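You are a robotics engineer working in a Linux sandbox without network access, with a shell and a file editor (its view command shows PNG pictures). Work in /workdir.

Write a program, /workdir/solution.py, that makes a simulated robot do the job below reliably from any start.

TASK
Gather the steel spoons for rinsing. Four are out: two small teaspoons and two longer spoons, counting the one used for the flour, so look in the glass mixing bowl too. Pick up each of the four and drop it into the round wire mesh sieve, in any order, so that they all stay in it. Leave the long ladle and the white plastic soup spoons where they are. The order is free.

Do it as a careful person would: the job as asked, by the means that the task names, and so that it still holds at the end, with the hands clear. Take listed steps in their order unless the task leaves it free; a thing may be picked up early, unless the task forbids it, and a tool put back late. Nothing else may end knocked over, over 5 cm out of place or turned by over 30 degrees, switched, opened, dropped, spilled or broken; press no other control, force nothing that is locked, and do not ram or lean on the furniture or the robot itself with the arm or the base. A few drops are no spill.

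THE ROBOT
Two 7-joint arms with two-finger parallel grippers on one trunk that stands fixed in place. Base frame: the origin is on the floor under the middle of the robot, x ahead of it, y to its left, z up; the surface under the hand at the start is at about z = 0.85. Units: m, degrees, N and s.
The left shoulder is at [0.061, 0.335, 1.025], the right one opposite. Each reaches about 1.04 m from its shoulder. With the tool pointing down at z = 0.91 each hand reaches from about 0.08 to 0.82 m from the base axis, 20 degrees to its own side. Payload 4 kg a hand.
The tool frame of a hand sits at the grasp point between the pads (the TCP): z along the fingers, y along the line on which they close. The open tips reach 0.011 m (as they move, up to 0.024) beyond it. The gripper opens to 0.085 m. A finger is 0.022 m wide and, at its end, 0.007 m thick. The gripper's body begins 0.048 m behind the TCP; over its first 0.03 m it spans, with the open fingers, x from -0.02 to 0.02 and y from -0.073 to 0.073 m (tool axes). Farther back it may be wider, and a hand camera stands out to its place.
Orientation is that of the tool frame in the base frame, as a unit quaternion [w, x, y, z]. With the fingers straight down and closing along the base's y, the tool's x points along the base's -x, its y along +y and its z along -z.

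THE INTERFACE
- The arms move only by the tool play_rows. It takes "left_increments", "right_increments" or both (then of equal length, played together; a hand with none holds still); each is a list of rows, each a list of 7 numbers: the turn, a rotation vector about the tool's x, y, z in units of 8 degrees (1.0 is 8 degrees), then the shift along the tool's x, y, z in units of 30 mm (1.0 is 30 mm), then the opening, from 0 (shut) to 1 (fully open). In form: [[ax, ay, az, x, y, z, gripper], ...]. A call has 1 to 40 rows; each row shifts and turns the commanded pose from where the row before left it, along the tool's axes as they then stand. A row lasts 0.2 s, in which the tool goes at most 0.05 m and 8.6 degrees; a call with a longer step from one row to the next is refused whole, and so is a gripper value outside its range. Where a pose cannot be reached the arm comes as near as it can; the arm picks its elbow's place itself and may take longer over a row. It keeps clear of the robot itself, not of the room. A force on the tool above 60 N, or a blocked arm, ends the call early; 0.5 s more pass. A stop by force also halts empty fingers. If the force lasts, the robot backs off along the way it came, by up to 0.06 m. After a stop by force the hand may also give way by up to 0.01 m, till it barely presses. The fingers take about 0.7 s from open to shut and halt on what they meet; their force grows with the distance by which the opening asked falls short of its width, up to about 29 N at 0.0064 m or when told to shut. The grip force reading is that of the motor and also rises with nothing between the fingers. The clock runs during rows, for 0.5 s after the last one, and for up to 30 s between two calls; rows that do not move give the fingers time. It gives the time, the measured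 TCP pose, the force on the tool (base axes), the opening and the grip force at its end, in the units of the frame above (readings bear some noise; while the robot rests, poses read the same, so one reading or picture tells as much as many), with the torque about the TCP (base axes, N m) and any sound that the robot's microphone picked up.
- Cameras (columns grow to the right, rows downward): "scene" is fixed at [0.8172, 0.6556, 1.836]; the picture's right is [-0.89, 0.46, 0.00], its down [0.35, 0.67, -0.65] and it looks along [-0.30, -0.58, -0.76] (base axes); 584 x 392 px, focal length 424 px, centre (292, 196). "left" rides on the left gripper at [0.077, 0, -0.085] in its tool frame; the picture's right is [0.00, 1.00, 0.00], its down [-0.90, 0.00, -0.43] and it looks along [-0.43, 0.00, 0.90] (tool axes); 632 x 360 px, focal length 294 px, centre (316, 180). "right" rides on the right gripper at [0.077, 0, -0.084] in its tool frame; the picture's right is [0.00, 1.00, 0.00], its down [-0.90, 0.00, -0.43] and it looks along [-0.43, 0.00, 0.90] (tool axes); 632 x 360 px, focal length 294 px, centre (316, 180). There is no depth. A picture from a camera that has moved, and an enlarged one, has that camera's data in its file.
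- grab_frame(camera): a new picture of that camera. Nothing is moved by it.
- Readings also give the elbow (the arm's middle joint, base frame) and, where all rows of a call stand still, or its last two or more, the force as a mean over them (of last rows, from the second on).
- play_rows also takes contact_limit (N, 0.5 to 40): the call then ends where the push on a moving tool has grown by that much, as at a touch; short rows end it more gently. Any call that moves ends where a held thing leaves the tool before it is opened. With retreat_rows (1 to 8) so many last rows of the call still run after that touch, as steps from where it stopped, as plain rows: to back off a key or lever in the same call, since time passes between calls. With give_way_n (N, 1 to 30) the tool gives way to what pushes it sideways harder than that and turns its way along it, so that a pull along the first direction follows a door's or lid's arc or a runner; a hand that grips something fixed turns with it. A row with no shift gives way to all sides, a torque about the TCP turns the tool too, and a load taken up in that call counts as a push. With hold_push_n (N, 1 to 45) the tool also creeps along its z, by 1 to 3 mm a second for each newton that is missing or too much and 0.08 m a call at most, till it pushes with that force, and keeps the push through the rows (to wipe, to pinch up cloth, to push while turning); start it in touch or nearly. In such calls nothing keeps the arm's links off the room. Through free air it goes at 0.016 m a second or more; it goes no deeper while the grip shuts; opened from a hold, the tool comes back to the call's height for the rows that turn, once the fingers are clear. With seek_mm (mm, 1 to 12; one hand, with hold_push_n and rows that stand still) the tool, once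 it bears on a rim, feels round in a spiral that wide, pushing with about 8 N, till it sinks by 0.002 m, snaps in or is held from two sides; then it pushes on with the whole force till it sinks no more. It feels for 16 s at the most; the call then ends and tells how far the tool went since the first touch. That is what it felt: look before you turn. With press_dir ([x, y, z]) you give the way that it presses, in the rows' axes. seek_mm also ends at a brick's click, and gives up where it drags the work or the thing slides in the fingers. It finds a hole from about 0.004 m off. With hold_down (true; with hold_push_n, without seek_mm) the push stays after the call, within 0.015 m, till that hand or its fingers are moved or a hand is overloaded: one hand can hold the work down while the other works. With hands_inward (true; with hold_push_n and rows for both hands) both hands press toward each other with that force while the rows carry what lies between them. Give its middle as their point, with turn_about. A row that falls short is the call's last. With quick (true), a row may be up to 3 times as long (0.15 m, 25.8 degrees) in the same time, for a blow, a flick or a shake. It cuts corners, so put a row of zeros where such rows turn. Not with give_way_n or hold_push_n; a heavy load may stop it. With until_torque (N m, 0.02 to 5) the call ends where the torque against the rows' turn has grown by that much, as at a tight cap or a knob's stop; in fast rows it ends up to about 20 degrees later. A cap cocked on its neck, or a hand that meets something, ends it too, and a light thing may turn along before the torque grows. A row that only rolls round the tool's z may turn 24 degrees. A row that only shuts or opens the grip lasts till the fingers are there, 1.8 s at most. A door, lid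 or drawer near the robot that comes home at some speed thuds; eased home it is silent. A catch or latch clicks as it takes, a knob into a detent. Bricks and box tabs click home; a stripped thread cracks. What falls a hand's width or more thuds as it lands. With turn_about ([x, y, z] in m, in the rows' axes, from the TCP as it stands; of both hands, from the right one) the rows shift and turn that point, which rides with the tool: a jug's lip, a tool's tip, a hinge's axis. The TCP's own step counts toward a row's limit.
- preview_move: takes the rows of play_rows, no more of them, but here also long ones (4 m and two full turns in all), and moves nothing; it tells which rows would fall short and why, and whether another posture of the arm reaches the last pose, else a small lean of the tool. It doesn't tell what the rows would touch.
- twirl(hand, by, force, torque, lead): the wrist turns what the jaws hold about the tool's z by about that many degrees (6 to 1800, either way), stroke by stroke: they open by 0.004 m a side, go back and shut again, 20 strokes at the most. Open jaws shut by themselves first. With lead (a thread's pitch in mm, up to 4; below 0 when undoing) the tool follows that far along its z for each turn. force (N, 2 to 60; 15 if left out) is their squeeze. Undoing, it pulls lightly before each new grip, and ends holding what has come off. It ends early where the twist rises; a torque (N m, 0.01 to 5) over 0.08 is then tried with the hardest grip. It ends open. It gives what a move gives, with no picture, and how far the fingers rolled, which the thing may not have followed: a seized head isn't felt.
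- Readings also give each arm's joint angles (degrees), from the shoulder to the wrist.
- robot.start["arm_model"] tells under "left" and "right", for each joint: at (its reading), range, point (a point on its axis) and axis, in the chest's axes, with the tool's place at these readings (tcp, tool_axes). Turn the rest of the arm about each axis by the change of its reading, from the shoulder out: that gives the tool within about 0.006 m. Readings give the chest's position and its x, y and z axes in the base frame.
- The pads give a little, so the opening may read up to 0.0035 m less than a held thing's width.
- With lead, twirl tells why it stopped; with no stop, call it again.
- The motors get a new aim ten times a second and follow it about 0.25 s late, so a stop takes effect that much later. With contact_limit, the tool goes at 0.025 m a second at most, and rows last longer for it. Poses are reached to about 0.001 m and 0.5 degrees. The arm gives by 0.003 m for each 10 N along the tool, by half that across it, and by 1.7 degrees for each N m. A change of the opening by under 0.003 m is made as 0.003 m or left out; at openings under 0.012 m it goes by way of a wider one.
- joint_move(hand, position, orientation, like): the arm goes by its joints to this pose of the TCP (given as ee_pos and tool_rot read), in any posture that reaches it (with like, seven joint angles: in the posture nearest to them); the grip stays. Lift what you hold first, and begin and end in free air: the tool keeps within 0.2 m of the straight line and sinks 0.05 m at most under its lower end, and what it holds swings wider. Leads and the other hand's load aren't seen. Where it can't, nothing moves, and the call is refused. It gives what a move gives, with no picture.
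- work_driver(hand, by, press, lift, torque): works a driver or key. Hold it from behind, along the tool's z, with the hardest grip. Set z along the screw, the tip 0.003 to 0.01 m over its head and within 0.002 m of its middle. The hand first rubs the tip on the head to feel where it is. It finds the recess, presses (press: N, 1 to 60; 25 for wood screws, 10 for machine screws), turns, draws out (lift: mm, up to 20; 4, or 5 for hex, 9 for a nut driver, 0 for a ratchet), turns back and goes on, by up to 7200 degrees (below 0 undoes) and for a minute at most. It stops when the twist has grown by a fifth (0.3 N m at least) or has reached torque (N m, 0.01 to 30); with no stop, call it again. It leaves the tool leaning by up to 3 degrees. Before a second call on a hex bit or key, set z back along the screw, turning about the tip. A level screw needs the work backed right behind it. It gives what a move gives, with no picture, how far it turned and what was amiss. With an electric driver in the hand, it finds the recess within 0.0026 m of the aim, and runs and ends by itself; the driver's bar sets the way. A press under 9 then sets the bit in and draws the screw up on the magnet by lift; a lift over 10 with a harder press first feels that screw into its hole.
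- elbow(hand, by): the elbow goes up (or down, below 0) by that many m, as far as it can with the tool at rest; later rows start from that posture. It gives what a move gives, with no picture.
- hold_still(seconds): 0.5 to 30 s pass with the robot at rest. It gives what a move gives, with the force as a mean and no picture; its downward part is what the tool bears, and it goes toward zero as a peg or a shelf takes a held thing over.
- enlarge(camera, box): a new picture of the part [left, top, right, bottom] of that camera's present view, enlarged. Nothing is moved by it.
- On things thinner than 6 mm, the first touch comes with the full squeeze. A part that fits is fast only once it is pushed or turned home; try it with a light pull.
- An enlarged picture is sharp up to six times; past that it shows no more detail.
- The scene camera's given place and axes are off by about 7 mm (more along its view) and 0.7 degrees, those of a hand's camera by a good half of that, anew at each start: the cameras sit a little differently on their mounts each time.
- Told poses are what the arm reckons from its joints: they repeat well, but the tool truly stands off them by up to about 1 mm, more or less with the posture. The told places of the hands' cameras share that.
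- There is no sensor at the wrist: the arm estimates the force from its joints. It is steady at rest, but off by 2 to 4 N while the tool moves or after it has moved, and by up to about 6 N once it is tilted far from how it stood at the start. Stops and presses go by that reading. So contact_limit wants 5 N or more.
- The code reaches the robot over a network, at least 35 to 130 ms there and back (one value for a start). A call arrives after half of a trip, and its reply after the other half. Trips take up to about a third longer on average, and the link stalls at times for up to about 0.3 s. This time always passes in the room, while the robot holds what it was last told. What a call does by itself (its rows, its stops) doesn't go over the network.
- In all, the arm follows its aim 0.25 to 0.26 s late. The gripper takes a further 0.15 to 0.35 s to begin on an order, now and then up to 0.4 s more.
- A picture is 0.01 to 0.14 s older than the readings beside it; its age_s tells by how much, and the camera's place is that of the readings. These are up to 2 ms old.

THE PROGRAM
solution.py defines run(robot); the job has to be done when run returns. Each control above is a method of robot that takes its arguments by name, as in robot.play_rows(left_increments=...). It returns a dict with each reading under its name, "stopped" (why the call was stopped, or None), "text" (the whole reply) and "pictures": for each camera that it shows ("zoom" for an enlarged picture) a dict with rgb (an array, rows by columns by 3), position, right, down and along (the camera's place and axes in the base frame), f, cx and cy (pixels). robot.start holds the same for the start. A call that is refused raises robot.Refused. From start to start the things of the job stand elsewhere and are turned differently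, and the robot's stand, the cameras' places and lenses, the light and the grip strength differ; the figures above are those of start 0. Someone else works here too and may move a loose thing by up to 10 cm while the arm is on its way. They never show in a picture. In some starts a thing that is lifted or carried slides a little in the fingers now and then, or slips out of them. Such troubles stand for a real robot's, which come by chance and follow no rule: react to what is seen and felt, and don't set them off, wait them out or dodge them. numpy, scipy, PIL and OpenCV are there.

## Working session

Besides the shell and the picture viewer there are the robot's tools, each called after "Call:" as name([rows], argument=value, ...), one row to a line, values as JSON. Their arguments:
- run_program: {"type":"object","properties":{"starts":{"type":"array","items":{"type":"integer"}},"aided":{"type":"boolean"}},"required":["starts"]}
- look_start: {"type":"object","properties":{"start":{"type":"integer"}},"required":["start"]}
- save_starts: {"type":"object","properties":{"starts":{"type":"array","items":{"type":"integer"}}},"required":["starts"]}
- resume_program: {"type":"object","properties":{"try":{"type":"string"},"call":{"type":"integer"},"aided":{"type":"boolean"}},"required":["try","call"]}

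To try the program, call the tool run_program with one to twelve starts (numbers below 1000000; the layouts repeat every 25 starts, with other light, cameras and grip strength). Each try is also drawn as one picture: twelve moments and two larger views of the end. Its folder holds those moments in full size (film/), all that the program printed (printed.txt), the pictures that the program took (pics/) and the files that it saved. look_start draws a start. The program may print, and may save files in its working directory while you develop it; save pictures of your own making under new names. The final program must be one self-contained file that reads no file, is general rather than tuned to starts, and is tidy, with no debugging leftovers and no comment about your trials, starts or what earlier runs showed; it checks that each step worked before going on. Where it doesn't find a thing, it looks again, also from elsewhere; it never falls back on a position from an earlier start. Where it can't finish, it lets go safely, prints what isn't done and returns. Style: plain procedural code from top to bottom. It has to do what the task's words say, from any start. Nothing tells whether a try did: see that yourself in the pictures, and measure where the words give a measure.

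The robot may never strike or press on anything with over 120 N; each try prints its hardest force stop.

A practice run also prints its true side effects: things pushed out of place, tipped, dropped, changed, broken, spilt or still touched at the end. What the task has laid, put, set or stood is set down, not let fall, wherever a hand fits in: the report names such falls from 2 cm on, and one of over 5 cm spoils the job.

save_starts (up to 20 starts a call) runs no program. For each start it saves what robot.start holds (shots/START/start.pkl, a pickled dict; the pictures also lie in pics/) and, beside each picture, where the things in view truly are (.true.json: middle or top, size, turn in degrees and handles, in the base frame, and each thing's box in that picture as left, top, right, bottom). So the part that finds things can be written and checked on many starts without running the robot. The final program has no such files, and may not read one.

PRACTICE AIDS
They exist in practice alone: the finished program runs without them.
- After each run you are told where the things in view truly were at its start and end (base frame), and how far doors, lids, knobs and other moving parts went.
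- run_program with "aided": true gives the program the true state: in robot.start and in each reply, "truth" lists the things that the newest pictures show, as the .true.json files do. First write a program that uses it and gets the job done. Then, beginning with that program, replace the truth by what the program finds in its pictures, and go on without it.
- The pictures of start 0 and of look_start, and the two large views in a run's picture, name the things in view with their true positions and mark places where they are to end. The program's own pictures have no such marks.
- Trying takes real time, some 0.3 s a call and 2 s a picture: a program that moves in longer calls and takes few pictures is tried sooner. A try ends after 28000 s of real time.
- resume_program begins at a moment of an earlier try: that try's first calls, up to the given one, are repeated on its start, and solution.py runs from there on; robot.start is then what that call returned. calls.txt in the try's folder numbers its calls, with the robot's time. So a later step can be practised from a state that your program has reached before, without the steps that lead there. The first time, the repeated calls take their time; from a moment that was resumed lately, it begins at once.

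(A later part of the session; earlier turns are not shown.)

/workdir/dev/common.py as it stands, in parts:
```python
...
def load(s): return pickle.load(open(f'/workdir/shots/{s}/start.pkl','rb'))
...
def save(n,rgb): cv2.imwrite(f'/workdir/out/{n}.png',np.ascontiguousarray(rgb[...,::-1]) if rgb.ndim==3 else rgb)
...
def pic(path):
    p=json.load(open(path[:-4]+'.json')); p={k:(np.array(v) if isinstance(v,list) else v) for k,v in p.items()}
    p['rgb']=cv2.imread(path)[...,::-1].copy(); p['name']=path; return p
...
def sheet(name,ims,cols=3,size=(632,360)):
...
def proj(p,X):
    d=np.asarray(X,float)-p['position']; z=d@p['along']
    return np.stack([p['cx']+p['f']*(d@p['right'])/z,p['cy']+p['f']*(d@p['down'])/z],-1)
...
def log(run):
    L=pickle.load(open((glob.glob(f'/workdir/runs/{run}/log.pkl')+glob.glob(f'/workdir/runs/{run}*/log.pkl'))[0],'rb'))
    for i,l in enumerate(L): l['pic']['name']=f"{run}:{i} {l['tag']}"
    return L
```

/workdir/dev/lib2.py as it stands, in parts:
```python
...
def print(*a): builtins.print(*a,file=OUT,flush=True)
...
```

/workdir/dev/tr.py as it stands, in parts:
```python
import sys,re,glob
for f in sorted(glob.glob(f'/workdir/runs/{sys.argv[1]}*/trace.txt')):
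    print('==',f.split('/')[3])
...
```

Call:
run_program(starts=[1,4,7,10,11,13,14,15,16,19,23,24], aided=true)

```text
start 1: the program ran to its end; ended at 148 s after 140 calls; force stops 0; side effects: none; picture: runs/008_start1/film.png
truly, at the start (base frame, m): teaspoon middle [0.393, 0.181, 0.857], turned 53.0 degrees; sieve middle [0.368, -0.089, 0.896], turned 95.0 degrees; teaspoon middle [0.63, 0.11, 0.857], turned 0.0 degrees; spoon middle [0.363, 0.383, 0.859], turned -158.0 degrees; steel tablespoon middle [0.868, -0.217, 0.905], turned -152.0 degrees; ladle middle [0.6, -0.15, 0.894], turned -86.0 degrees; spice box lid middle [0.645, 0.26, 0.857], turned -90.0 degrees; chopped coriander bowl middle [0.705, -0.14, 0.868], turned -90.0 degrees; chopped green chilli bowl middle [0.695, -0.045, 0.868], turned -90.0 degrees; kitchen scale tare button middle [0.582, 0.45, 0.869], slid to -0.0 (shut 0.0, open 0.002); measuring jug middle [0.715, -0.365, 0.922], turned -125.0 degrees; chopped onion bowl middle [0.7, 0.05, 0.868], turned -90.0 degrees
truly, at the end (base frame, m): teaspoon middle [0.384, -0.177, 0.896], turned 90.0 degrees; sieve middle [0.37, -0.089, 0.896], turned 95.0 degrees; teaspoon middle [0.387, -0.16, 0.89], turned 162.0 degrees; spoon middle [0.414, -0.184, 0.915], turned 109.0 degrees; steel tablespoon middle [0.331, -0.152, 0.911], turned -138.0 degrees; ladle middle [0.6, -0.15, 0.894], turned -86.0 degrees; chopped coriander bowl middle [0.705, -0.14, 0.868], turned -90.0 degrees; chopped green chilli bowl middle [0.695, -0.045, 0.868], turned -90.0 degrees; measuring jug middle [0.715, -0.365, 0.922], turned -125.0 degrees
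truly, parts that move: kitchen scale tare button slides from 0 (shut) to 2 (open) mm: -0 at the start, -0 to -0 on the way, -0 at the end

start 4: the program ran to its end; ended at 175 s after 152 calls; force stops 0; side effects: none; picture: runs/008_start4/film.png
truly, at the start (base frame, m): teaspoon middle [0.242, 0.375, 0.857], turned -7.0 degrees; sieve middle [0.33, -0.05, 0.896], turned -90.0 degrees; teaspoon middle [0.53, 0.11, 0.857], turned 0.0 degrees; spoon middle [0.309, 0.23, 0.859], turned -178.0 degrees; steel tablespoon middle [0.768, -0.217, 0.905], turned -152.0 degrees; ladle middle [0.5, -0.15, 0.894], turned -86.0 degrees; kitchen scale tare button middle [0.482, 0.45, 0.869], slid to -0.0 (shut 0.0, open 0.002); spice box lid middle [0.545, 0.26, 0.857], turned -90.0 degrees; chopped green chilli bowl middle [0.595, -0.045, 0.868], turned -90.0 degrees; chopped coriander bowl middle [0.605, -0.14, 0.868], turned -90.0 degrees; chopped onion bowl middle [0.6, 0.05, 0.868], turned -90.0 degrees
truly, at the end (base frame, m): teaspoon middle [0.335, -0.025, 0.899], turned 85.0 degrees; sieve middle [0.328, -0.05, 0.896], turned -90.0 degrees; teaspoon middle [0.351, -0.001, 0.896], turned 168.0 degrees; spoon middle [0.347, -0.023, 0.906], turned 143.0 degrees; steel tablespoon middle [0.281, 0.011, 0.907], turned -143.0 degrees; chopped onion bowl middle [0.6, 0.05, 0.868], turned -90.0 degrees; chopped green chilli bowl middle [0.595, -0.045, 0.868], turned -90.0 degrees; ladle middle [0.5, -0.15, 0.894], turned -86.0 degrees; chopped coriander bowl middle [0.605, -0.14, 0.868], turned -90.0 degrees; spice box lid middle [0.545, 0.26, 0.857], turned -90.0 degrees
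truly, parts that move: kitchen scale tare button slides from 0 (shut) to 2 (open) mm: -0 at the start, -0 to -0 on the way, -0 at the end; big burner knob turns from 0 (shut) to 170 (open) degrees: 0 at the start, 0 to 0 on the way, 0 at the end; top brown cabinet drawer slides from 0 (shut) to 575 (open) mm: 0 at the start, 0 to 0 on the way, 0 at the end; second brown cabinet drawer slides from 0 (shut) to 575 (open) mm: 0 at the start, 0 to 0 on the way, 0 at the end

start 7: the program ran to its end; ended at 140 s after 140 calls; force stops 0; side effects: none; picture: runs/008_start7/film.png
truly, at the start (base frame, m): teaspoon middle [0.291, 0.16, 0.857], turned -179.0 degrees; sieve middle [0.284, -0.071, 0.896], turned 113.0 degrees; teaspoon middle [0.53, 0.11, 0.857], turned 0.0 degrees; spoon middle [0.276, 0.423, 0.859], turned -89.0 degrees; steel tablespoon middle [0.768, -0.217, 0.905], turned -152.0 degrees; ladle middle [0.5, -0.15, 0.894], turned -86.0 degrees; chopped coriander bowl middle [0.605, -0.14, 0.868], turned -90.0 degrees; spice box lid middle [0.545, 0.26, 0.857], turned -90.0 degrees; chopped green chilli bowl middle [0.595, -0.045, 0.868], turned -90.0 degrees; kitchen scale tare button middle [0.482, 0.451, 0.869], slid to -0.0 (shut 0.0, open 0.002); measuring jug middle [0.615, -0.365, 0.922], turned -125.0 degrees; chopped onion bowl middle [0.6, 0.05, 0.868], turned -90.0 degrees; kitchen scale middle [0.565, 0.51, 0.859], turned -87.0 degrees; cumin seed cup middle [0.703, 0.274, 0.868], turned -90.0 degrees; coriander powder cup middle [0.722, 0.213, 0.868], turned -90.0 degrees; glass mixing bowl middle [0.802, -0.181, 0.89], turned -90.0 degrees
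truly, at the end (base frame, m): teaspoon middle [0.308, -0.15, 0.891], turned 91.0 degrees; sieve middle [0.284, -0.071, 0.896], turned 113.0 degrees; teaspoon middle [0.323, -0.133, 0.889], turned 130.0 degrees; spoon middle [0.318, -0.173, 0.915], turned 132.0 degrees; steel tablespoon middle [0.258, -0.129, 0.911], turned -136.0 degrees; ladle middle [0.5, -0.15, 0.894], turned -86.0 degrees; chopped coriander bowl middle [0.605, -0.14, 0.868], turned -90.0 degrees; chopped green chilli bowl middle [0.595, -0.045, 0.868], turned -90.0 degrees; measuring jug middle [0.615, -0.365, 0.922], turned -125.0 degrees; chopped onion bowl middle [0.6, 0.05, 0.868], turned -90.0 degrees
truly, parts that move: kitchen scale tare button slides from 0 (shut) to 2 (open) mm: -0 at the start, -0 to -0 on the way, -0 at the end

start 10: the program ran to its end; ended at 151 s after 140 calls; force stops 0; side effects: none; picture: runs/008_start10/film.png
truly, at the start (base frame, m): teaspoon middle [0.297, 0.158, 0.857], turned -6.0 degrees; sieve middle [0.353, -0.176, 0.896], turned 96.0 degrees; teaspoon middle [0.58, 0.11, 0.857], turned 0.0 degrees; spoon middle [0.27, 0.476, 0.859], turned 77.0 degrees; steel tablespoon middle [0.818, -0.217, 0.905], turned -152.0 degrees; ladle middle [0.55, -0.15, 0.894], turned -86.0 degrees; chopped coriander bowl middle [0.655, -0.14, 0.868], turned -90.0 degrees; chopped green chilli bowl middle [0.645, -0.045, 0.868], turned -90.0 degrees; spice box lid middle [0.595, 0.26, 0.857], turned -90.0 degrees; chopped onion bowl middle [0.65, 0.05, 0.868], turned -90.0 degrees; measuring jug middle [0.665, -0.365, 0.922], turned -125.0 degrees; kitchen scale tare button middle [0.532, 0.45, 0.869], slid to -0.0 (shut 0.0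, open 0.002)
truly, at the end (base frame, m): teaspoon middle [0.362, -0.262, 0.893], turned 94.0 degrees; sieve middle [0.353, -0.176, 0.896], turned 95.0 degrees; teaspoon middle [0.37, -0.248, 0.891], turned 160.0 degrees; spoon middle [0.381, -0.267, 0.913], turned 107.0 degrees; steel tablespoon middle [0.309, -0.24, 0.91], turned -139.0 degrees; ladle middle [0.55, -0.15, 0.894], turned -86.0 degrees; measuring jug middle [0.665, -0.365, 0.922], turned -125.0 degrees; chopped coriander bowl middle [0.655, -0.14, 0.868], turned -90.0 degrees; chopped green chilli bowl middle [0.645, -0.045, 0.868], turned -90.0 degrees
truly, parts that move: kitchen scale tare button slides from 0 (shut) to 2 (open) mm: -0 at the start, -0 to -0 on the way, -0 at the end; top brown cabinet drawer slides from 0 (shut) to 575 (open) mm: 0 at the start, 0 to 0 on the way, 0 at the end; second brown cabinet drawer slides from 0 (shut) to 575 (open) mm: 0 at the start, 0 to 0 on the way, 0 at the end; big burner knob turns from 0 (shut) to 170 (open) degrees: 0 at the start, 0 to 0 on the way, 0 at the end

start 11: the program ran to its end; ended at 146 s after 140 calls; force stops 0; side effects: none; picture: runs/008_start11/film.png
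truly, at the start (base frame, m): teaspoon middle [0.366, 0.193, 0.857], turned 107.0 degrees; sieve middle [0.344, -0.265, 0.896], turned 95.0 degrees; teaspoon middle [0.45, 0.007, 0.857], turned -8.0 degrees; spoon middle [0.366, 0.455, 0.859], turned 147.0 degrees; steel tablespoon middle [0.818, -0.267, 0.905], turned -152.0 degrees; ladle middle [0.55, -0.2, 0.894], turned -86.0 degrees; spice box lid middle [0.595, 0.21, 0.857], turned -90.0 degrees; chopped green chilli bowl middle [0.645, -0.095, 0.868], turned -90.0 degrees; kitchen scale tare button middle [0.532, 0.4, 0.869], slid to -0.0 (shut 0.0, open 0.002); chopped coriander bowl middle [0.655, -0.19, 0.868], turned -90.0 degrees; chopped onion bowl middle [0.65, 0.0, 0.868], turned -90.0 degrees
truly, at the end (base frame, m): teaspoon middle [0.354, -0.349, 0.891], turned 90.0 degrees; sieve middle [0.344, -0.265, 0.896], turned 95.0 degrees; teaspoon middle [0.369, -0.333, 0.891], turned 138.0 degrees; spoon middle [0.362, -0.37, 0.915], turned 131.0 degrees; steel tablespoon middle [0.299, -0.328, 0.915], turned -136.0 degrees; ladle middle [0.55, -0.2, 0.894], turned -86.0 degrees; measuring jug middle [0.665, -0.415, 0.922], turned -125.0 degrees; chopped coriander bowl middle [0.655, -0.19, 0.868], turned -90.0 degrees
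truly, parts that move: kitchen scale tare button slides from 0 (shut) to 2 (open) mm: -0 at the start, -0 to -0 on the way, -0 at the end; big burner knob turns from 0 (shut) to 170 (open) degrees: 0 at the start, 0 to 0 on the way, 0 at the end

start 13: the program ran to its end; ended at 148 s after 140 calls; force stops 0; side effects: none; picture: runs/008_start13/film.png
truly, at the start (base frame, m): teaspoon middle [0.312, 0.165, 0.857], turned 30.0 degrees; sieve middle [0.317, -0.091, 0.896], turned -81.0 degrees; teaspoon middle [0.58, 0.11, 0.857], turned 0.0 degrees; spoon middle [0.389, 0.358, 0.859], turned 35.0 degrees; steel tablespoon middle [0.818, -0.217, 0.905], turned -152.0 degrees; spice box lid middle [0.595, 0.26, 0.857], turned -90.0 degrees; ladle middle [0.55, -0.15, 0.894], turned -86.0 degrees; kitchen scale tare button middle [0.532, 0.45, 0.869], slid to -0.0 (shut 0.0, open 0.002); chopped onion bowl middle [0.65, 0.05, 0.868], turned -90.0 degrees; chopped green chilli bowl middle [0.645, -0.045, 0.868], turned -90.0 degrees; chopped coriander bowl middle [0.655, -0.14, 0.868], turned -90.0 degrees
truly, at the end (base frame, m): teaspoon middle [0.315, -0.073, 0.899], turned 93.0 degrees; sieve middle [0.315, -0.091, 0.896], turned -81.0 degrees; teaspoon middle [0.319, -0.053, 0.893], turned 165.0 degrees; spoon middle [0.319, -0.066, 0.905], turned 131.0 degrees; steel tablespoon middle [0.258, -0.03, 0.909], turned -143.0 degrees; ladle middle [0.55, -0.15, 0.894], turned -86.0 degrees; chopped green chilli bowl middle [0.645, -0.045, 0.868], turned -90.0 degrees; chopped onion bowl middle [0.65, 0.05, 0.868], turned -90.0 degrees; chopped coriander bowl middle [0.655, -0.14, 0.868], turned -90.0 degrees
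truly, parts that move: kitchen scale tare button slides from 0 (shut) to 2 (open) mm: -0 at the start, -0 to -0 on the way, -0 at the end; top brown cabinet drawer slides from 0 (shut) to 575 (open) mm: 0 at the start, 0 to 0 on the way, 0 at the end

start 14: the program ran to its end; ended at 149 s after 152 calls; force stops 0; side effects: none; picture: runs/008_start14/film.png
truly, at the start (base frame, m): teaspoon middle [0.283, 0.159, 0.857], turned -77.0 degrees; sieve middle [0.316, -0.107, 0.896], turned -84.0 degrees; teaspoon middle [0.58, 0.06, 0.857], turned 0.0 degrees; spoon middle [0.372, 0.319, 0.859], turned 154.0 degrees; steel tablespoon middle [0.818, -0.267, 0.905], turned -152.0 degrees; spice box lid middle [0.595, 0.21, 0.857], turned -90.0 degrees; kitchen scale tare button middle [0.532, 0.4, 0.869], slid to -0.0 (shut 0.0, open 0.002); chopped onion bowl middle [0.65, 0.0, 0.868], turned -90.0 degrees; ladle middle [0.55, -0.2, 0.894], turned -86.0 degrees; cumin seed cup middle [0.753, 0.224, 0.868], turned -90.0 degrees; chopped green chilli bowl middle [0.645, -0.095, 0.868], turned -90.0 degrees; top brown cabinet drawer middle [0.521, 0.3, 0.728], slid to 0.0 (shut 0.0, open 0.575); kitchen scale middle [0.615, 0.46, 0.859], turned -87.0 degrees; coriander powder cup middle [0.772, 0.163, 0.868], turned -90.0 degrees; chopped coriander bowl middle [0.655, -0.19, 0.868], turned -90.0 degrees
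truly, at the end (base frame, m): teaspoon middle [0.315, -0.081, 0.898], turned 90.0 degrees; sieve middle [0.314, -0.107, 0.896], turned -83.0 degrees; teaspoon middle [0.33, -0.061, 0.897], turned 141.0 degrees; spoon middle [0.32, -0.082, 0.904], turned 130.0 degrees; steel tablespoon middle [0.258, -0.043, 0.91], turned -140.0 degrees; ladle middle [0.55, -0.2, 0.894], turned -86.0 degrees; chopped green chilli bowl middle [0.645, -0.095, 0.868], turned -90.0 degrees; chopped onion bowl middle [0.65, 0.0, 0.868], turned -90.0 degrees; chopped coriander bowl middle [0.655, -0.19, 0.868], turned -90.0 degrees
truly, parts that move: kitchen scale tare button slides from 0 (shut) to 2 (open) mm: -0 at the start, -0 to -0 on the way, -0 at the end; top brown cabinet drawer slides from 0 (shut) to 575 (open) mm: 0 at the start, 0 to 0 on the way, 0 at the end; second brown cabinet drawer slides from 0 (shut) to 575 (open) mm: 0 at the start, 0 to 0 on the way, 0 at the end

start 15: the program ran to its end; ended at 134 s after 140 calls; force stops 0; side effects: none; picture: runs/008_start15/film.png
truly, at the start (base frame, m): teaspoon middle [0.258, 0.222, 0.857], turned 110.0 degrees; sieve middle [0.34, -0.174, 0.896], turned 73.0 degrees; teaspoon middle [0.451, 0.116, 0.857], turned 75.0 degrees; spoon middle [0.344, 0.556, 0.859], turned 124.0 degrees; steel tablespoon middle [0.818, -0.167, 0.905], turned -152.0 degrees; ladle middle [0.55, -0.1, 0.894], turned -86.0 degrees; chopped coriander bowl middle [0.655, -0.09, 0.868], turned -90.0 degrees; chopped green chilli bowl middle [0.645, 0.005, 0.868], turned -90.0 degrees; measuring jug middle [0.665, -0.315, 0.922], turned -125.0 degrees; chopped onion bowl middle [0.65, 0.1, 0.868], turned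 -90.0 degrees
truly, at the end (base frame, m): teaspoon middle [0.327, -0.257, 0.893], turned 78.0 degrees; sieve middle [0.34, -0.174, 0.896], turned 73.0 degrees; teaspoon middle [0.341, -0.239, 0.891], turned 154.0 degrees; spoon middle [0.339, -0.272, 0.913], turned 141.0 degrees; steel tablespoon middle [0.277, -0.233, 0.913], turned -139.0 degrees; ladle middle [0.55, -0.1, 0.894], turned -86.0 degrees; measuring jug middle [0.665, -0.315, 0.922], turned -125.0 degrees; chopped coriander bowl middle [0.655, -0.09, 0.868], turned -90.0 degrees
truly, parts that move: big burner knob turns from 0 (shut) to 170 (open) degrees: 0 at the start, 0 to 0 on the way, 0 at the end; kitchen scale tare button slides from 0 (shut) to 2 (open) mm: -0 at the start, -0 to -0 on the way, -0 at the end

start 16: the program ran to its end; ended at 135 s after 140 calls; force stops 0; side effects: none; picture: runs/008_start16/film.png
truly, at the start (base frame, m): teaspoon middle [0.284, 0.268, 0.857], turned -145.0 degrees; sieve middle [0.335, -0.01, 0.896], turned 84.0 degrees; teaspoon middle [0.58, 0.06, 0.857], turned 0.0 degrees; spoon middle [0.314, 0.412, 0.859], turned -150.0 degrees; steel tablespoon middle [0.818, -0.267, 0.905], turned -152.0 degrees; kitchen scale tare button middle [0.532, 0.4, 0.869], slid to -0.0 (shut 0.0, open 0.002); spice box lid middle [0.595, 0.21, 0.857], turned -90.0 degrees; ladle middle [0.55, -0.2, 0.894], turned -86.0 degrees; chopped green chilli bowl middle [0.645, -0.095, 0.868], turned -90.0 degrees; kitchen scale middle [0.615, 0.46, 0.859], turned -87.0 degrees; chopped onion bowl middle [0.65, 0.0, 0.868], turned -90.0 degrees; chopped coriander bowl middle [0.655, -0.19, 0.868], turned -90.0 degrees
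truly, at the end (base frame, m): teaspoon middle [0.333, -0.094, 0.892], turned 88.0 degrees; sieve middle [0.335, -0.01, 0.896], turned 84.0 degrees; teaspoon middle [0.345, -0.069, 0.889], turned 151.0 degrees; spoon middle [0.351, -0.11, 0.914], turned 146.0 degrees; steel tablespoon middle [0.289, -0.072, 0.914], turned -143.0 degrees; ladle middle [0.55, -0.2, 0.894], turned -86.0 degrees; chopped green chilli bowl middle [0.645, -0.095, 0.868], turned -90.0 degrees; chopped onion bowl middle [0.65, 0.0, 0.868], turned -90.0 degrees; chopped coriander bowl middle [0.655, -0.19, 0.868], turned -90.0 degrees
truly, parts that move: kitchen scale tare button slides from 0 (shut) to 2 (open) mm: -0 at the start, -0 to -0 on the way, -0 at the end

start 19: the program ran to its end; ended at 158 s after 152 calls; force stops 0; side effects: none; picture: runs/008_start19/film.png
truly, at the start (base frame, m): teaspoon middle [0.349, 0.402, 0.857], turned -33.0 degrees; sieve middle [0.415, -0.072, 0.896], turned 80.0 degrees; teaspoon middle [0.63, 0.16, 0.857], turned 0.0 degrees; spoon middle [0.486, 0.495, 0.859], turned 80.0 degrees; steel tablespoon middle [0.868, -0.167, 0.905], turned -152.0 degrees; ladle middle [0.6, -0.1, 0.894], turned -86.0 degrees; chopped green chilli bowl middle [0.695, 0.005, 0.868], turned -90.0 degrees; chopped coriander bowl middle [0.705, -0.09, 0.868], turned -90.0 degrees; chopped onion bowl middle [0.7, 0.1, 0.868], turned -90.0 degrees
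truly, at the end (base frame, m): teaspoon middle [0.414, -0.155, 0.892], turned 102.0 degrees; sieve middle [0.415, -0.072, 0.896], turned 80.0 degrees; teaspoon middle [0.423, -0.132, 0.889], turned -178.0 degrees; spoon middle [0.423, -0.168, 0.913], turned 151.0 degrees; steel tablespoon middle [0.354, -0.129, 0.91], turned -146.0 degrees; ladle middle [0.6, -0.1, 0.894], turned -86.0 degrees; chopped coriander bowl middle [0.705, -0.09, 0.868], turned -90.0 degrees; measuring jug middle [0.715, -0.315, 0.922], turned -125.0 degrees; chopped green chilli bowl middle [0.695, 0.005, 0.868], turned -90.0 degrees
truly, parts that move: kitchen scale tare button slides from 0 (shut) to 2 (open) mm: -0 at the start, -0 to -0 on the way, -0 at the end; top brown cabinet drawer slides from 0 (shut) to 575 (open) mm: 0 at the start, 0 to 0 on the way, 0 at the end

start 23: the program ran to its end; ended at 139 s after 140 calls; force stops 0; side effects: none; picture: runs/008_start23/film.png
truly, at the start (base frame, m): teaspoon middle [0.371, 0.231, 0.857], turned -9.0 degrees; sieve middle [0.43, 0.0, 0.896], turned -90.0 degrees; teaspoon middle [0.659, 0.177, 0.857], turned -180.0 degrees; spoon middle [0.39, 0.483, 0.859], turned -44.0 degrees; steel tablespoon middle [0.868, -0.167, 0.905], turned -152.0 degrees; kitchen scale tare button middle [0.582, 0.5, 0.869], slid to -0.0 (shut 0.0, open 0.002); ladle middle [0.6, -0.1, 0.894], turned -86.0 degrees; spice box lid middle [0.645, 0.31, 0.857], turned -90.0 degrees; chopped green chilli bowl middle [0.695, 0.005, 0.868], turned -90.0 degrees; chopped coriander bowl middle [0.705, -0.09, 0.868], turned -90.0 degrees
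truly, at the end (base frame, m): teaspoon middle [0.444, 0.022, 0.9], turned 101.0 degrees; sieve middle [0.428, 0.0, 0.896], turned -90.0 degrees; teaspoon middle [0.446, 0.05, 0.891], turned 172.0 degrees; spoon middle [0.452, 0.024, 0.907], turned 105.0 degrees; steel tablespoon middle [0.378, 0.061, 0.906], turned -141.0 degrees; chopped onion bowl middle [0.7, 0.1, 0.868], turned -90.0 degrees; chopped green chilli bowl middle [0.695, 0.005, 0.868], turned -90.0 degrees; ladle middle [0.6, -0.1, 0.894], turned -86.0 degrees; chopped coriander bowl middle [0.705, -0.09, 0.868], turned -90.0 degrees; spice box lid middle [0.645, 0.31, 0.857], turned -90.0 degrees
truly, parts that move: kitchen scale tare button slides from 0 (shut) to 2 (open) mm: -0 at the start, -0 to -0 on the way, -0 at the end; top brown cabinet drawer slides from 0 (shut) to 575 (open) mm: 0 at the start, 0 to 0 on the way, 0 at the end

start 24: the program ran to its end; ended at 156 s after 142 calls; force stops 0; side effects: none; picture: runs/008_start24/film.png
truly, at the start (base frame, m): teaspoon middle [0.411, 0.192, 0.857], turned -75.0 degrees; sieve middle [0.373, -0.085, 0.896], turned 106.0 degrees; teaspoon middle [0.63, 0.06, 0.857], turned 0.0 degrees; spoon middle [0.35, 0.443, 0.859], turned 34.0 degrees; steel tablespoon middle [0.868, -0.267, 0.905], turned -152.0 degrees; ladle middle [0.6, -0.2, 0.894], turned -86.0 degrees
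truly, at the end (base frame, m): teaspoon middle [0.392, -0.166, 0.892], turned 98.0 degrees; sieve middle [0.373, -0.085, 0.896], turned 105.0 degrees; teaspoon middle [0.408, -0.145, 0.89], turned 149.0 degrees; spoon middle [0.405, -0.171, 0.913], turned 143.0 degrees; steel tablespoon middle [0.517, -0.308, 0.86], turned 47.0 degrees; ladle middle [0.6, -0.2, 0.894], turned -86.0 degrees; chopped green chilli bowl middle [0.695, -0.095, 0.868], turned -90.0 degrees; chopped coriander bowl middle [0.705, -0.19, 0.868], turned -90.0 degrees; chopped onion bowl middle [0.7, 0.0, 0.868], turned -90.0 degrees
truly, parts that move: big burner knob turns from 0 (shut) to 170 (open) degrees: 0 at the start, 0 to 0 on the way, 0 at the end; kitchen scale tare button slides from 0 (shut) to 2 (open) mm: -0 at the start, -0 to -0 on the way, -0 at the end; top brown cabinet drawer slides from 0 (shut) to 575 (open) mm: 0 at the start, 0 to 0 on the way, 0 at the end
```

```bash
cd /workdir; grep -H "FAIL\|thud" runs/008*/trace.txt | sed 's/  */ /g; s#runs/##; s#/trace.txt##' | cut -c1-330; cat > dev/moved.py <<'E'
import sys; sys.path.insert(0,'dev')
from common import *
for d in sorted(glob.glob(f'runs/{sys.argv[1]}*')):
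    L=log(os.path.basename(d)); seen={}
    for i,l in enumerate(L):
        for t in l['truth']:
            if t['centre'][2]<0.865 or t['name'] in ('sieve','glass mixing bowl','ladle','measuring jug'):
                seen.setdefault(t['name'],[])
                if all(np.linalg.norm(np.subtract(t['centre'],c[1]))>.012 for c in seen[t['name']]): seen[t['name']].append((l['tag'],t['centre'],t.get('yaw')))
    m={k:v for k,v in seen.items() if len(v)>(2 if k=='teaspoon' else 1)}
    if m: print(d,m)
E
python3 dev/moved.py 008; grep -B7 -A4 "FAIL stop" runs/008_start24/trace.txt | sed "s/('teaspoon[^)]*), //g; s/('spoon[^)]*), //g; s/  */ /g" | cut -c1-200
```

```text
008_start24:r rows [ 0.281 -0.195 1.098] 20 err [266.7 -55. -11.3] 6.2 [-1, 12, -8, 90, -5, 60, 19] [0.7, -1.0, -1.3] 0.0 32.6 143.0 FAIL stopped in row 7 (right hand): the held thing left the tool; the commanded pose is now the measured one[]
008_start24:FAIL lost
008_start24:FAIL elsewhere
runs/008_start14 {'teaspoon': [('start', [0.283, 0.159, 0.857], -77.0), ('start', [0.58, 0.06, 0.857], 0.0), ('near teaspoon', [0.497, 0.034, 0.857], 2.0)]}
runs/008_start19 {'teaspoon': [('start', [0.349, 0.402, 0.857], -33.0), ('start', [0.63, 0.16, 0.857], 0.0), ('near teaspoon', [0.358, 0.336, 0.857], -33.0)]}
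runs/008_start4 {'teaspoon': [('start', [0.242, 0.375, 0.857], -7.0), ('start', [0.53, 0.11, 0.857], 0.0), ('near teaspoon', [0.269, 0.273, 0.857], 10.0)]}
 look near flour [('sieve', [0.373, -0.085, 0.896], 105.0, 0), ('steel tablespoon', [0.868, -0.267, 0.905], -152.0, 20)]
r rows [ 0.81 -0.298 0.957] 26 err [ 0.3 0.8 -0. ] 0.2 [0, 58, -2, 31, -2, 76, 25] [0.8, -1.0, -0.3] 0.0381 0.2 137.2 
r rows [ 0.81 -0.298 0.957] 26 err [0.1 0.4 0.3] 0.1 [0, 58, -2, 31, -3, 76, 25] [-0.8, -0.6, 0.3] 0.0168 43.1 138.5 
r rows [ 0.8 -0.298 1.017] 26 err [-0.2 -0.4 0.4] 0.4 [0, 54, -2, 29, -2, 80, 25] [0.2, 0.4, -1.0] 0.0165 42.4 139.5 
 look held flour [('sieve', [0.373, -0.085, 0.896], 105.0, 0), ('steel tablespoon', [0.842, -0.284, 0.941], -153.0, 41)]
r rows [ 0.78 -0.298 1.077] 26 err [0.5 0.3 2. ] 0.1 [-5, 44, -6, 41, -7, 73, 28] [1.0, -0.4, -1.5] 0.0168 42.9 140.8 
 look held flour [('sieve', [0.373, -0.085, 0.896], 105.0, 0), ('steel tablespoon', [0.829, -0.274, 1.009], -150.0, 32)]
r rows [ 0.281 -0.195 1.098] 20 err [266.7 -55. -11.3] 6.2 [-1, 12, -8, 90, -5, 60, 19] [0.7, -1.0, -1.3] 0.0 32.6 143.0 FAIL stopped in row 7 (right hand): the held thing left the tool; the commanded
 look lost [('sieve', [0.373, -0.085, 0.896], 105.0, 0), ('steel tablespoon', [0.516, -0.307, 0.86], 45.0, 21)]
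FAIL lost
r joint [ 0.548 -0.25 1.18 ] 23 err [ 0.2 -0.6 -0.2] 0.1 [-2, 8, -7, 79, -7, 70, 19] [-0.9, -0.5, -2.1] 0.0 33.4 144.3 
 look lost [('sieve', [0.373, -0.085, 0.896], 105.0, 0), ('steel tablespoon', [0.517, -0.308, 0.86], 47.0, 22)]
```

```bash
cd /workdir; python3 -c "
import sys; sys.path.insert(0,'dev')
from common import *
L=log('008_start24')
I=[i for i,l in enumerate(L) if l['tag'] in ('bowl','near flour','held flour','lost','end')]
sheet('a',[L[i]['pic'] for i in I[:2]+I[2:7]+I[-1:]],4,(474,270))
"
```

```text
(no output)
```

View /workdir/out/a.png

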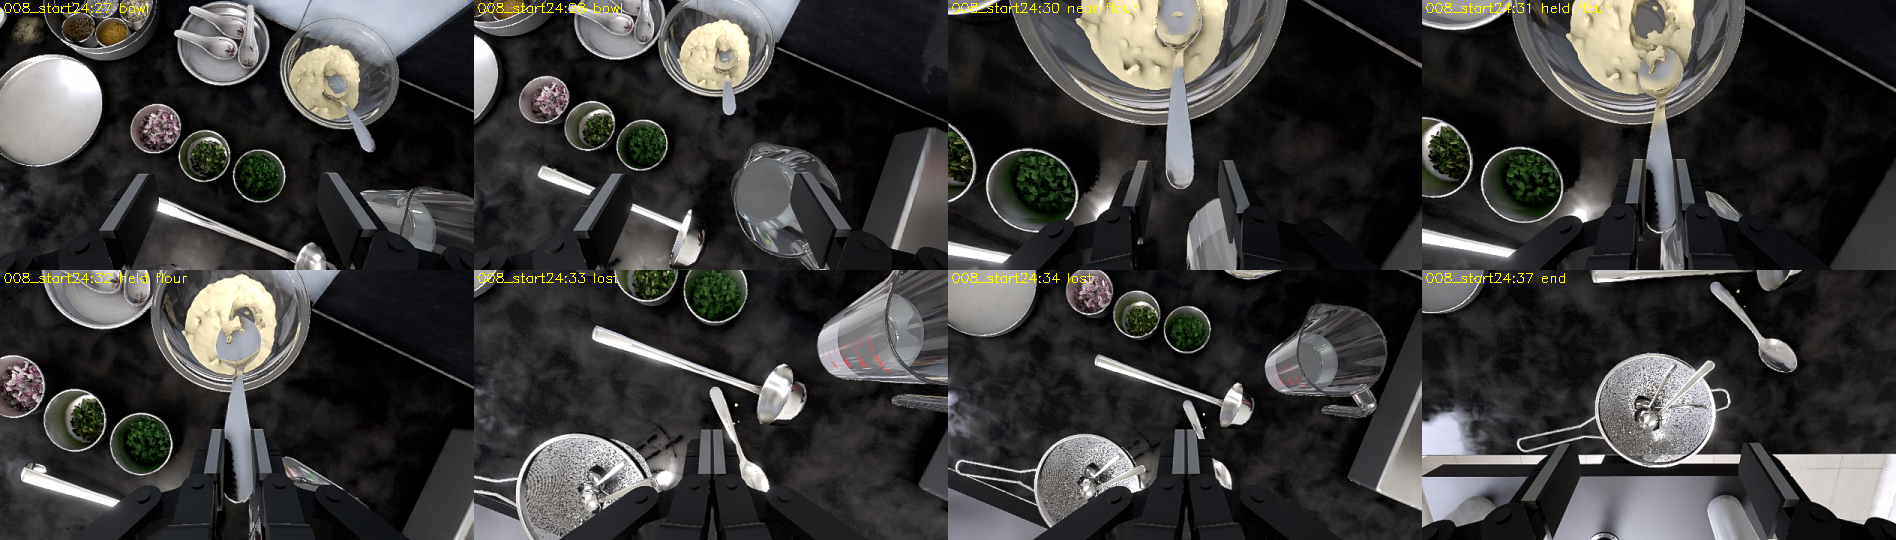

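```bash
cd /workdir; cat >> dev/common.py <<'E'
from scipy.spatial.transform import Rotation as Rot
def tcp(d,h):
    w,x,y,z=d[h+'_tool_rot']; return np.array(d[h+'_ee_pos']),Rot.from_quat([x,y,z,w]).as_matrix()
E
cat > dev/f1.py <<'E'
import sys; sys.path.insert(0,'dev')
from common import *
ims=[]
for s in range(40):
  for h in ('left','right'):
    d=load(s); p=d['pictures'][h]; t,R=tcp(d,h)
    if s<4: print(s,h,(R.T@(p['position']-t)).round(4),(R.T@p['along']).round(4),(R.T@p['right']).round(4))
    if s>=6: continue
    im=cv2.resize(np.clip(p['rgb']*1.5,0,255).astype(np.uint8),None,fx=3,fy=3,interpolation=cv2.INTER_CUBIC)
    for sg in (1,-1):
        X=np.array([[.011,sg*.0427,.011],[.011,sg*.0497,.011],[.011,sg*.0497,-.0265],[.011,sg*.0427,-.0265],[.011,sg*.0427,.011],[-.011,sg*.0427,.011],[-.011,sg*.0427,-.0265]])@R.T+t
        cv2.polylines(im,[np.round((proj(p,X)+.0)*3).astype(np.int32)],False,(255,0,0),1)
    ims.append(np.hstack([im[210*3:340*3,120*3:225*3],im[210*3:340*3,407*3:512*3]]))
sheet('a',ims[:6],3,(630,390))
E
python3 dev/f1.py
```

```text
0 left [ 0.0762  0.0017 -0.0844] [-0.431   0.0015  0.9024] [ 0.0012  1.     -0.0011]
0 right [ 0.0765 -0.0006 -0.0843] [-0.4314  0.0011  0.9021] [ 3.0e-04  1.0e+00 -1.1e-03]
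1 left [ 0.0752 -0.0011 -0.0844] [-4.328e-01  1.000e-04  9.015e-01] [-1.6e-03  1.0e+00 -8.0e-04]
1 right [ 0.0775 -0.0002 -0.0845] [-4.320e-01 -1.000e-04  9.019e-01] [-1.9e-03  1.0e+00 -8.0e-04]
2 left [ 0.0754  0.     -0.0843] [-4.304e-01 -6.000e-04  9.025e-01] [-8.e-04  1.e+00  3.e-04]
2 right [ 0.0771 -0.0003 -0.0848] [-0.4294 -0.0022  0.9031] [-0.001  1.     0.002]
3 left [ 0.0759 -0.0011 -0.0845] [-0.4299 -0.0015  0.903 ] [-2.0e-04  1.0e+00  1.7e-03]
3 right [ 0.0775  0.0002 -0.0843] [-0.4319 -0.0019  0.9019] [2.0e-04 1.0e+00 2.2e-03]
```

View /workdir/out/a.png

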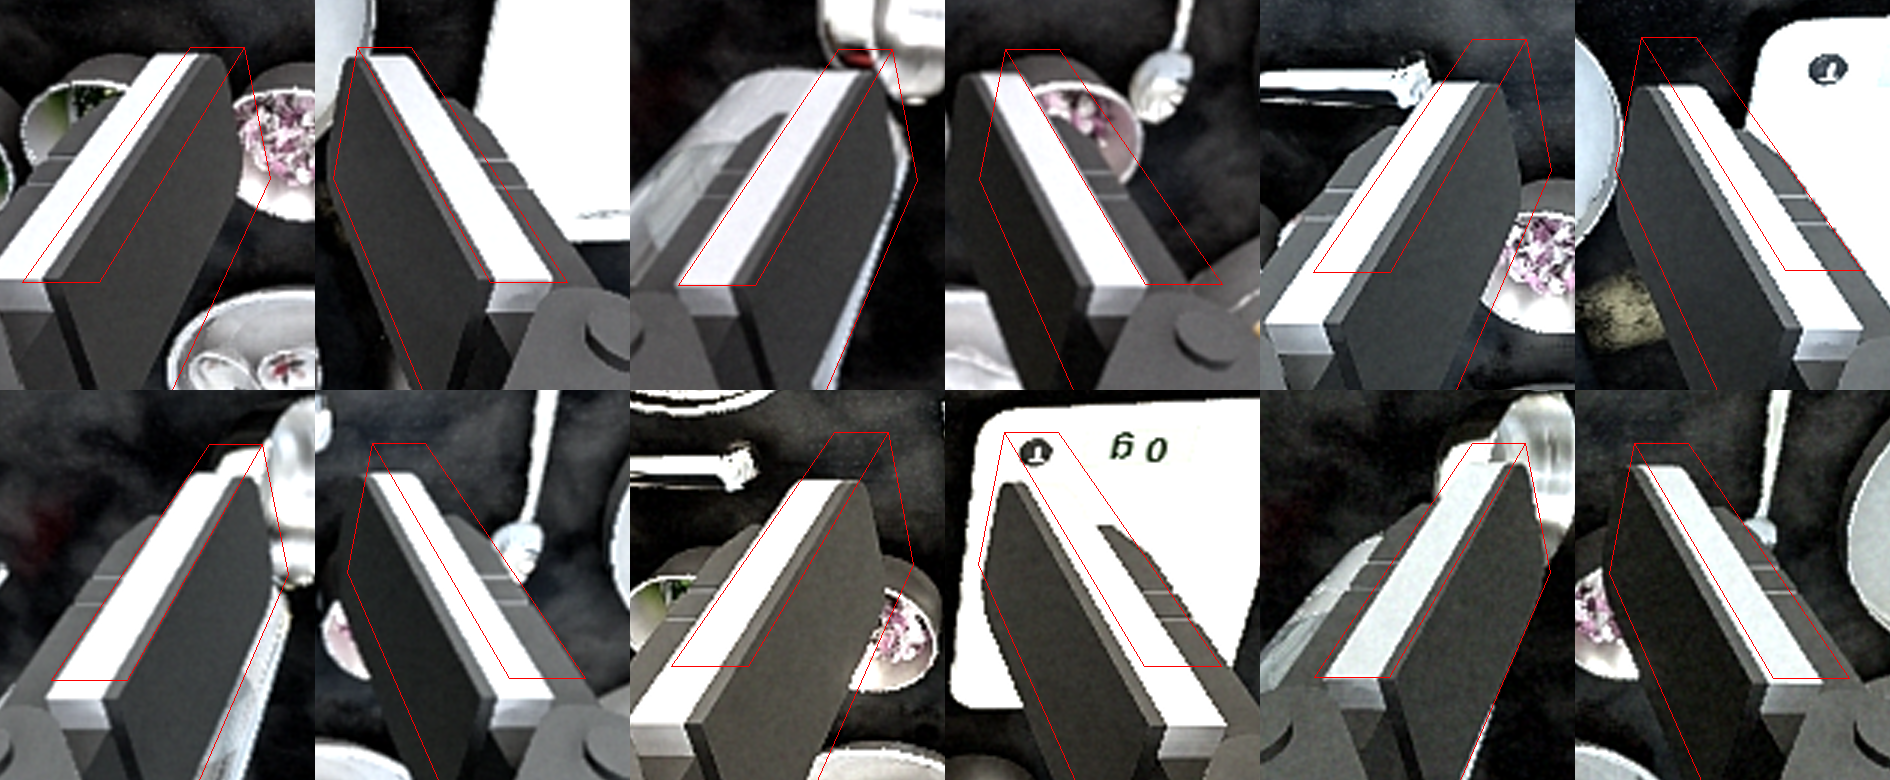

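```bash
cd /workdir; cat > dev/vis.py <<'E'
import numpy as np, cv2
from scipy.spatial.transform import Rotation as Rot
UP=np.array([0,0,1.])
def project(v,X):
    d=(X-v['position'])@v['axes']
    z=np.maximum(d[...,2:],0.01)
    return d[...,:2]/z*v['f']+v['centre']
def sample(img,uv,fill=np.nan):
    flat=uv.reshape(-1,2).astype(np.float32); n=len(flat)
    flat=np.concatenate([flat,np.zeros((-n%1024,2),np.float32)]).reshape(-1,1024,2)
    out=cv2.remap(img,flat,None,cv2.INTER_LINEAR,borderMode=cv2.BORDER_CONSTANT,borderValue=(fill,)*4)
    return out.reshape(-1,*img.shape[2:])[:n].reshape(*uv.shape[:-1],*img.shape[2:])
def view_of(pic,shift=np.zeros(3)):
    axes=np.stack([pic['right'],pic['down'],pic['along']],1)
    rgb=np.asarray(pic['rgb'],np.float32)
    return dict(position=pic['position']+axes@shift,axes=axes,f=pic['f'],centre=np.array([pic['cx'],pic['cy']])-.5,rgb=rgb,
                light=np.log(rgb.mean(2)+20))
def search(score,guess,spread,rounds=9,n=300,first=1500):
    rng=np.random.default_rng(0); spread=np.array(spread,float)
    pool=np.atleast_2d(np.array(guess,float))
    for i in range(rounds):
        m=first if i==0 else n
        trial=np.concatenate([pool,pool[rng.integers(len(pool),size=m)]+rng.uniform(-1,1,(m,len(spread)))*spread*(1 if i==0 else .4*.62**(i-1))])
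        s=score(trial); order=np.argsort(-s)[:max(4,24-3*i)]
        pool=trial[order]
    return pool[0],s[order[0]]
E
cat > dev/f2.py <<'E'
import sys; sys.path.insert(0,'dev')
from common import *
from vis import *
def strip(y0,y1,z0,z1,e=.0005):
    I=[];O=[];W=[]
    for sg in (1,-1):
        for z in np.linspace(z0+.002,z1-.002,14):
            I+=[[.011,sg*(y0+e),z],[.011,sg*(y1-e),z]]; O+=[[.011,sg*(y0-e),z],[.011,sg*(y1+e),z]]; W+=[0,0]
        for y in np.linspace(y0+.001,y1-.001,5):
            I+=[[.011,sg*y,z0+e],[.011,sg*y,z1-2*e]]; O+=[[.011,sg*y,z0-e],[.011,sg*y,z1+2*e]]; W+=[1,1]
    return np.array(I),np.array(O),np.array(W,bool)
def sc(v,t,R,q,geo):
    I,O,W=strip(*geo)
    a=sample(v['light'],project(v,(I[None]-q[:,None])@R.T+t)); b=sample(v['light'],project(v,(O[None]-q[:,None])@R.T+t))
    d=np.tanh(np.nan_to_num(a-b)/.5)
    return np.where(W,abs(d),d).mean(1)
if __name__=='__main__':
  from scipy.optimize import minimize
  geo=np.array([.0441,.0495,-.0265,.0085])
  V=[(view_of(load(s)['pictures'][h]),*tcp(load(s),h)) for s in range(40) for h in ('left','right')]
  for it in range(2):
    Q=[search(lambda q:sc(*a,q,geo),[0,0,0],[.009,.009,.012],first=4000) for a in V]
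    q=np.array([x[0] for x in Q]); s=np.array([x[1] for x in Q])
    print(geo,q.mean(0)*1000,q.std(0)*1000,abs(q).max(0)*1000,np.sort(s)[[0,1,2,40]])
    r=minimize(lambda g:-np.mean([sc(*a,x[None],g/1000)[0] for a,x in zip(V[:30],q)]),geo*1000,method='Nelder-Mead',options=dict(xatol=.05,fatol=1e-3)); geo=r.x/1000
  print(geo,np.corrcoef(q.T)); print(q[:4]*1000)
  for run in ('008_start1','008_start24'):
    L=log(run)
    for l in L:
        if l['width']>.08 and l['hand']=='left':
            v=view_of(l['pic']); t,R=l['pose']; x,s=search(lambda q:sc(v,t,R,q,geo),[0,0,0],[.009,.009,.012],first=4000)
            print(l['tag'],l['width'],(R.T@(l['pic']['position']-t)*1000).round(1),(x*1000).round(1),round(s,2))
E
time python3 dev/f2.py
```

```text
[ 0.0441  0.0495 -0.0265  0.0085] [ 0.16866585  0.13360002 -0.07810454] [2.37371863 2.28431283 4.22552685] [ 5.74963134  5.79545793 12.16226405] [0.7035429  0.7326699  0.7565484  0.85824543]
[ 0.04414572  0.04946975 -0.02645278  0.0084137 ] [ 0.17608303  0.1324741  -0.07719138] [2.37614777 2.28253458 4.2279683 ] [ 5.77020842  5.79648449 12.2502844 ] [0.7020649  0.73461753 0.762362   0.858109  ]
[ 0.04416391  0.0494518  -0.02642643  0.00830664] [[ 1.          0.04470766 -0.25325653]
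 [ 0.04470766  1.          0.03322336]
 [-0.25325653  0.03322336  1.        ]]
[[-2.1349257   2.09365862  1.77489595]
 [ 4.13592695  3.80397224 -3.1889276 ]
 [ 1.09898835  2.32652762  5.10978425]
 [ 2.75375284  1.76943687 -0.1970967 ]]
start 0.0851 [ 75.1  -1.1 -84.5] [1.1 2.2 5.2] 0.92
survey 0.0851 [ 78.4   1.3 -84. ] [-2.3 -0.   4.5] 0.94
survey 0.0851 [ 78.7   0.6 -84.2] [-2.7  0.6  4.7] 0.95
hover teaspoon 0.0851 [ 76.3  -2.  -84.4] [-0.3  3.2  5. ] 0.91
hover teaspoon 0.0851 [ 76.6  -1.8 -84.7] [-0.6  3.1  6.1] 0.92
hover teaspoon 0.0851 [ 75.1  -1.1 -84.4] [1.1 2.2 4.7] 0.88
hover teaspoon 0.0851 [ 75.1  -0.2 -84.5] [1.3 1.1 5.5] 0.81
hover spoon 0.0851 [ 78.3   1.5 -84.5] [-2.7 -0.3  5.9] 0.85
hover spoon 0.0851 [ 78.1   1.7 -84.9] [-2.5 -0.3  6.3] 0.86
start 0.0851 [ 77.3  -1.8 -84.5] [-2.4  1.  -4.4] 0.87
survey 0.0851 [ 76.6   1.3 -84.5] [-1.7 -2.2 -4.6] 0.88
survey 0.0851 [ 76.7   1.3 -84.2] [-1.9 -2.  -4.6] 0.93
hover teaspoon 0.0851 [ 75.6  -0.7 -84.6] [-0.9 -0.1 -3.4] 0.8
hover teaspoon 0.0851 [ 75.6  -0.8 -84.5] [-0.7 -0.  -4.4] 0.91
hover teaspoon 0.0851 [ 77.3  -1.6 -84.8] [-2.3  1.  -4.1] 0.87
hover teaspoon 0.0851 [ 77.2  -1.1 -84.8] [-2.4  0.3 -3.1] 0.8
hover spoon 0.0851 [ 78.   -0.9 -84.5] [-3.   0.2 -4.4] 0.91
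hover spoon 0.0851 [ 77.7  -0.8 -84.6] [-2.9  0.1 -4.4] 0.92
real	0m14.784s
user	0m13.153s
sys	0m2.214s
```

```bash
cd /workdir; cat >> dev/vis.py <<'E'
MOUNT=np.array([.0767,0,-.0845])
def pad_points():
    y0,y1,z0,z1,e=.0442,.0495,-.0264,.0083,.0005
    I=[];O=[];W=[]
    for sg in (1,-1):
        for z in np.linspace(z0+.002,z1-.002,14):
            I+=[[.011,sg*(y0+e),z],[.011,sg*(y1-e),z]]; O+=[[.011,sg*(y0-e),z],[.011,sg*(y1+e),z]]; W+=[0,0]
        for y in np.linspace(y0+.001,y1-.001,5):
            I+=[[.011,sg*y,z0+e],[.011,sg*y,z1-2*e]]; O+=[[.011,sg*y,z0-e],[.011,sg*y,z1+2*e]]; W+=[1,1]
    return np.array(I),np.array(O),np.array(W,bool)
def calib(ls):
    I,O,W=pad_points()
    V=[]
    for l in ls:
        v=view_of(l['pic']); t,R=l['pose']; v['position']=t+R@MOUNT; V.append((v,t,R))
    def sc(q):
        s=0
        for v,t,R in V:
            a=sample(v['light'],project(v,(I[None]-q[:,None])@R.T+t)); b=sample(v['light'],project(v,(O[None]-q[:,None])@R.T+t))
            d=np.tanh(np.nan_to_num(a-b)/.5); s=s+np.where(W,abs(d),d).mean(1)
        return s/len(V)
    return MOUNT+search(sc,[0,0,0],[.009,.009,.015],first=4000)[0]
E
cat > dev/mk.py <<'E'
import sys; sys.path.insert(0,'dev')
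from common import *
from vis import *
for d in sorted(glob.glob(f'runs/{sys.argv[1]}*')):
    L=log(os.path.basename(d)); M={}
    for h in ('left','right'):
        M[h]=calib([l for l in L if l['hand']==h and l['width']>.084][:3])
    for l in L:
        t,R=l['pose']; l['pic']['position']=t+R@M[l['hand']]; l['mount']=M[l['hand']]
    pickle.dump(L,open(d+'/log.pkl','wb'))
E
python3 dev/mk.py 008; cat > dev/s1.py <<'E'
import sys; sys.path.insert(0,'dev')
from common import *
from vis import *
def hv(a): return np.array([np.cos(np.radians(a)),np.sin(np.radians(a)),0])
out=[]
for name,Ln in (('teaspoon',.14),('spoon',.189)):
  for off in (0,1,2):
    acc=[]
    for d in sorted(glob.glob('runs/008*')):
        L=log(os.path.basename(d))
        for i,l in enumerate(L):
            if l['tag']=='near '+name:
                l=L[i-off]
                c=[t for t in l['truth'] if t['name']==name and np.linalg.norm(np.subtract(t['centre'],l['pose'][0])[:2])<(.02 if off<2 else .05)]
                if not c: continue
                t=c[0]; a=-hv(t['yaw']); b=np.cross(UP,a)
                s,w=np.meshgrid(np.arange(-.11,.11,.00025),np.arange(-.03,.03,.00025))
                X=np.array(t['centre'])*[1,1,0]+.858*UP+s[...,None]*a+w[...,None]*b
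                v=view_of(l['pic']); acc.append(sample(v['rgb'],project(v,X),0))
    im=np.mean(acc,0).astype(np.uint8); im[120,::40]=(255,0,0); im[::20,440]=(255,0,0)
    for e in (-1,1): im[:,int(440+e*Ln/2/.00025)]=(0,255,0)
    out.append(im); print(name,len(acc))
save('a',np.hstack([np.vstack(out[:3]),np.vstack(out[3:])]))
E
python3 dev/s1.py
```

```text
teaspoon 24
teaspoon 27
teaspoon 27
spoon 12
spoon 12
spoon 12
```

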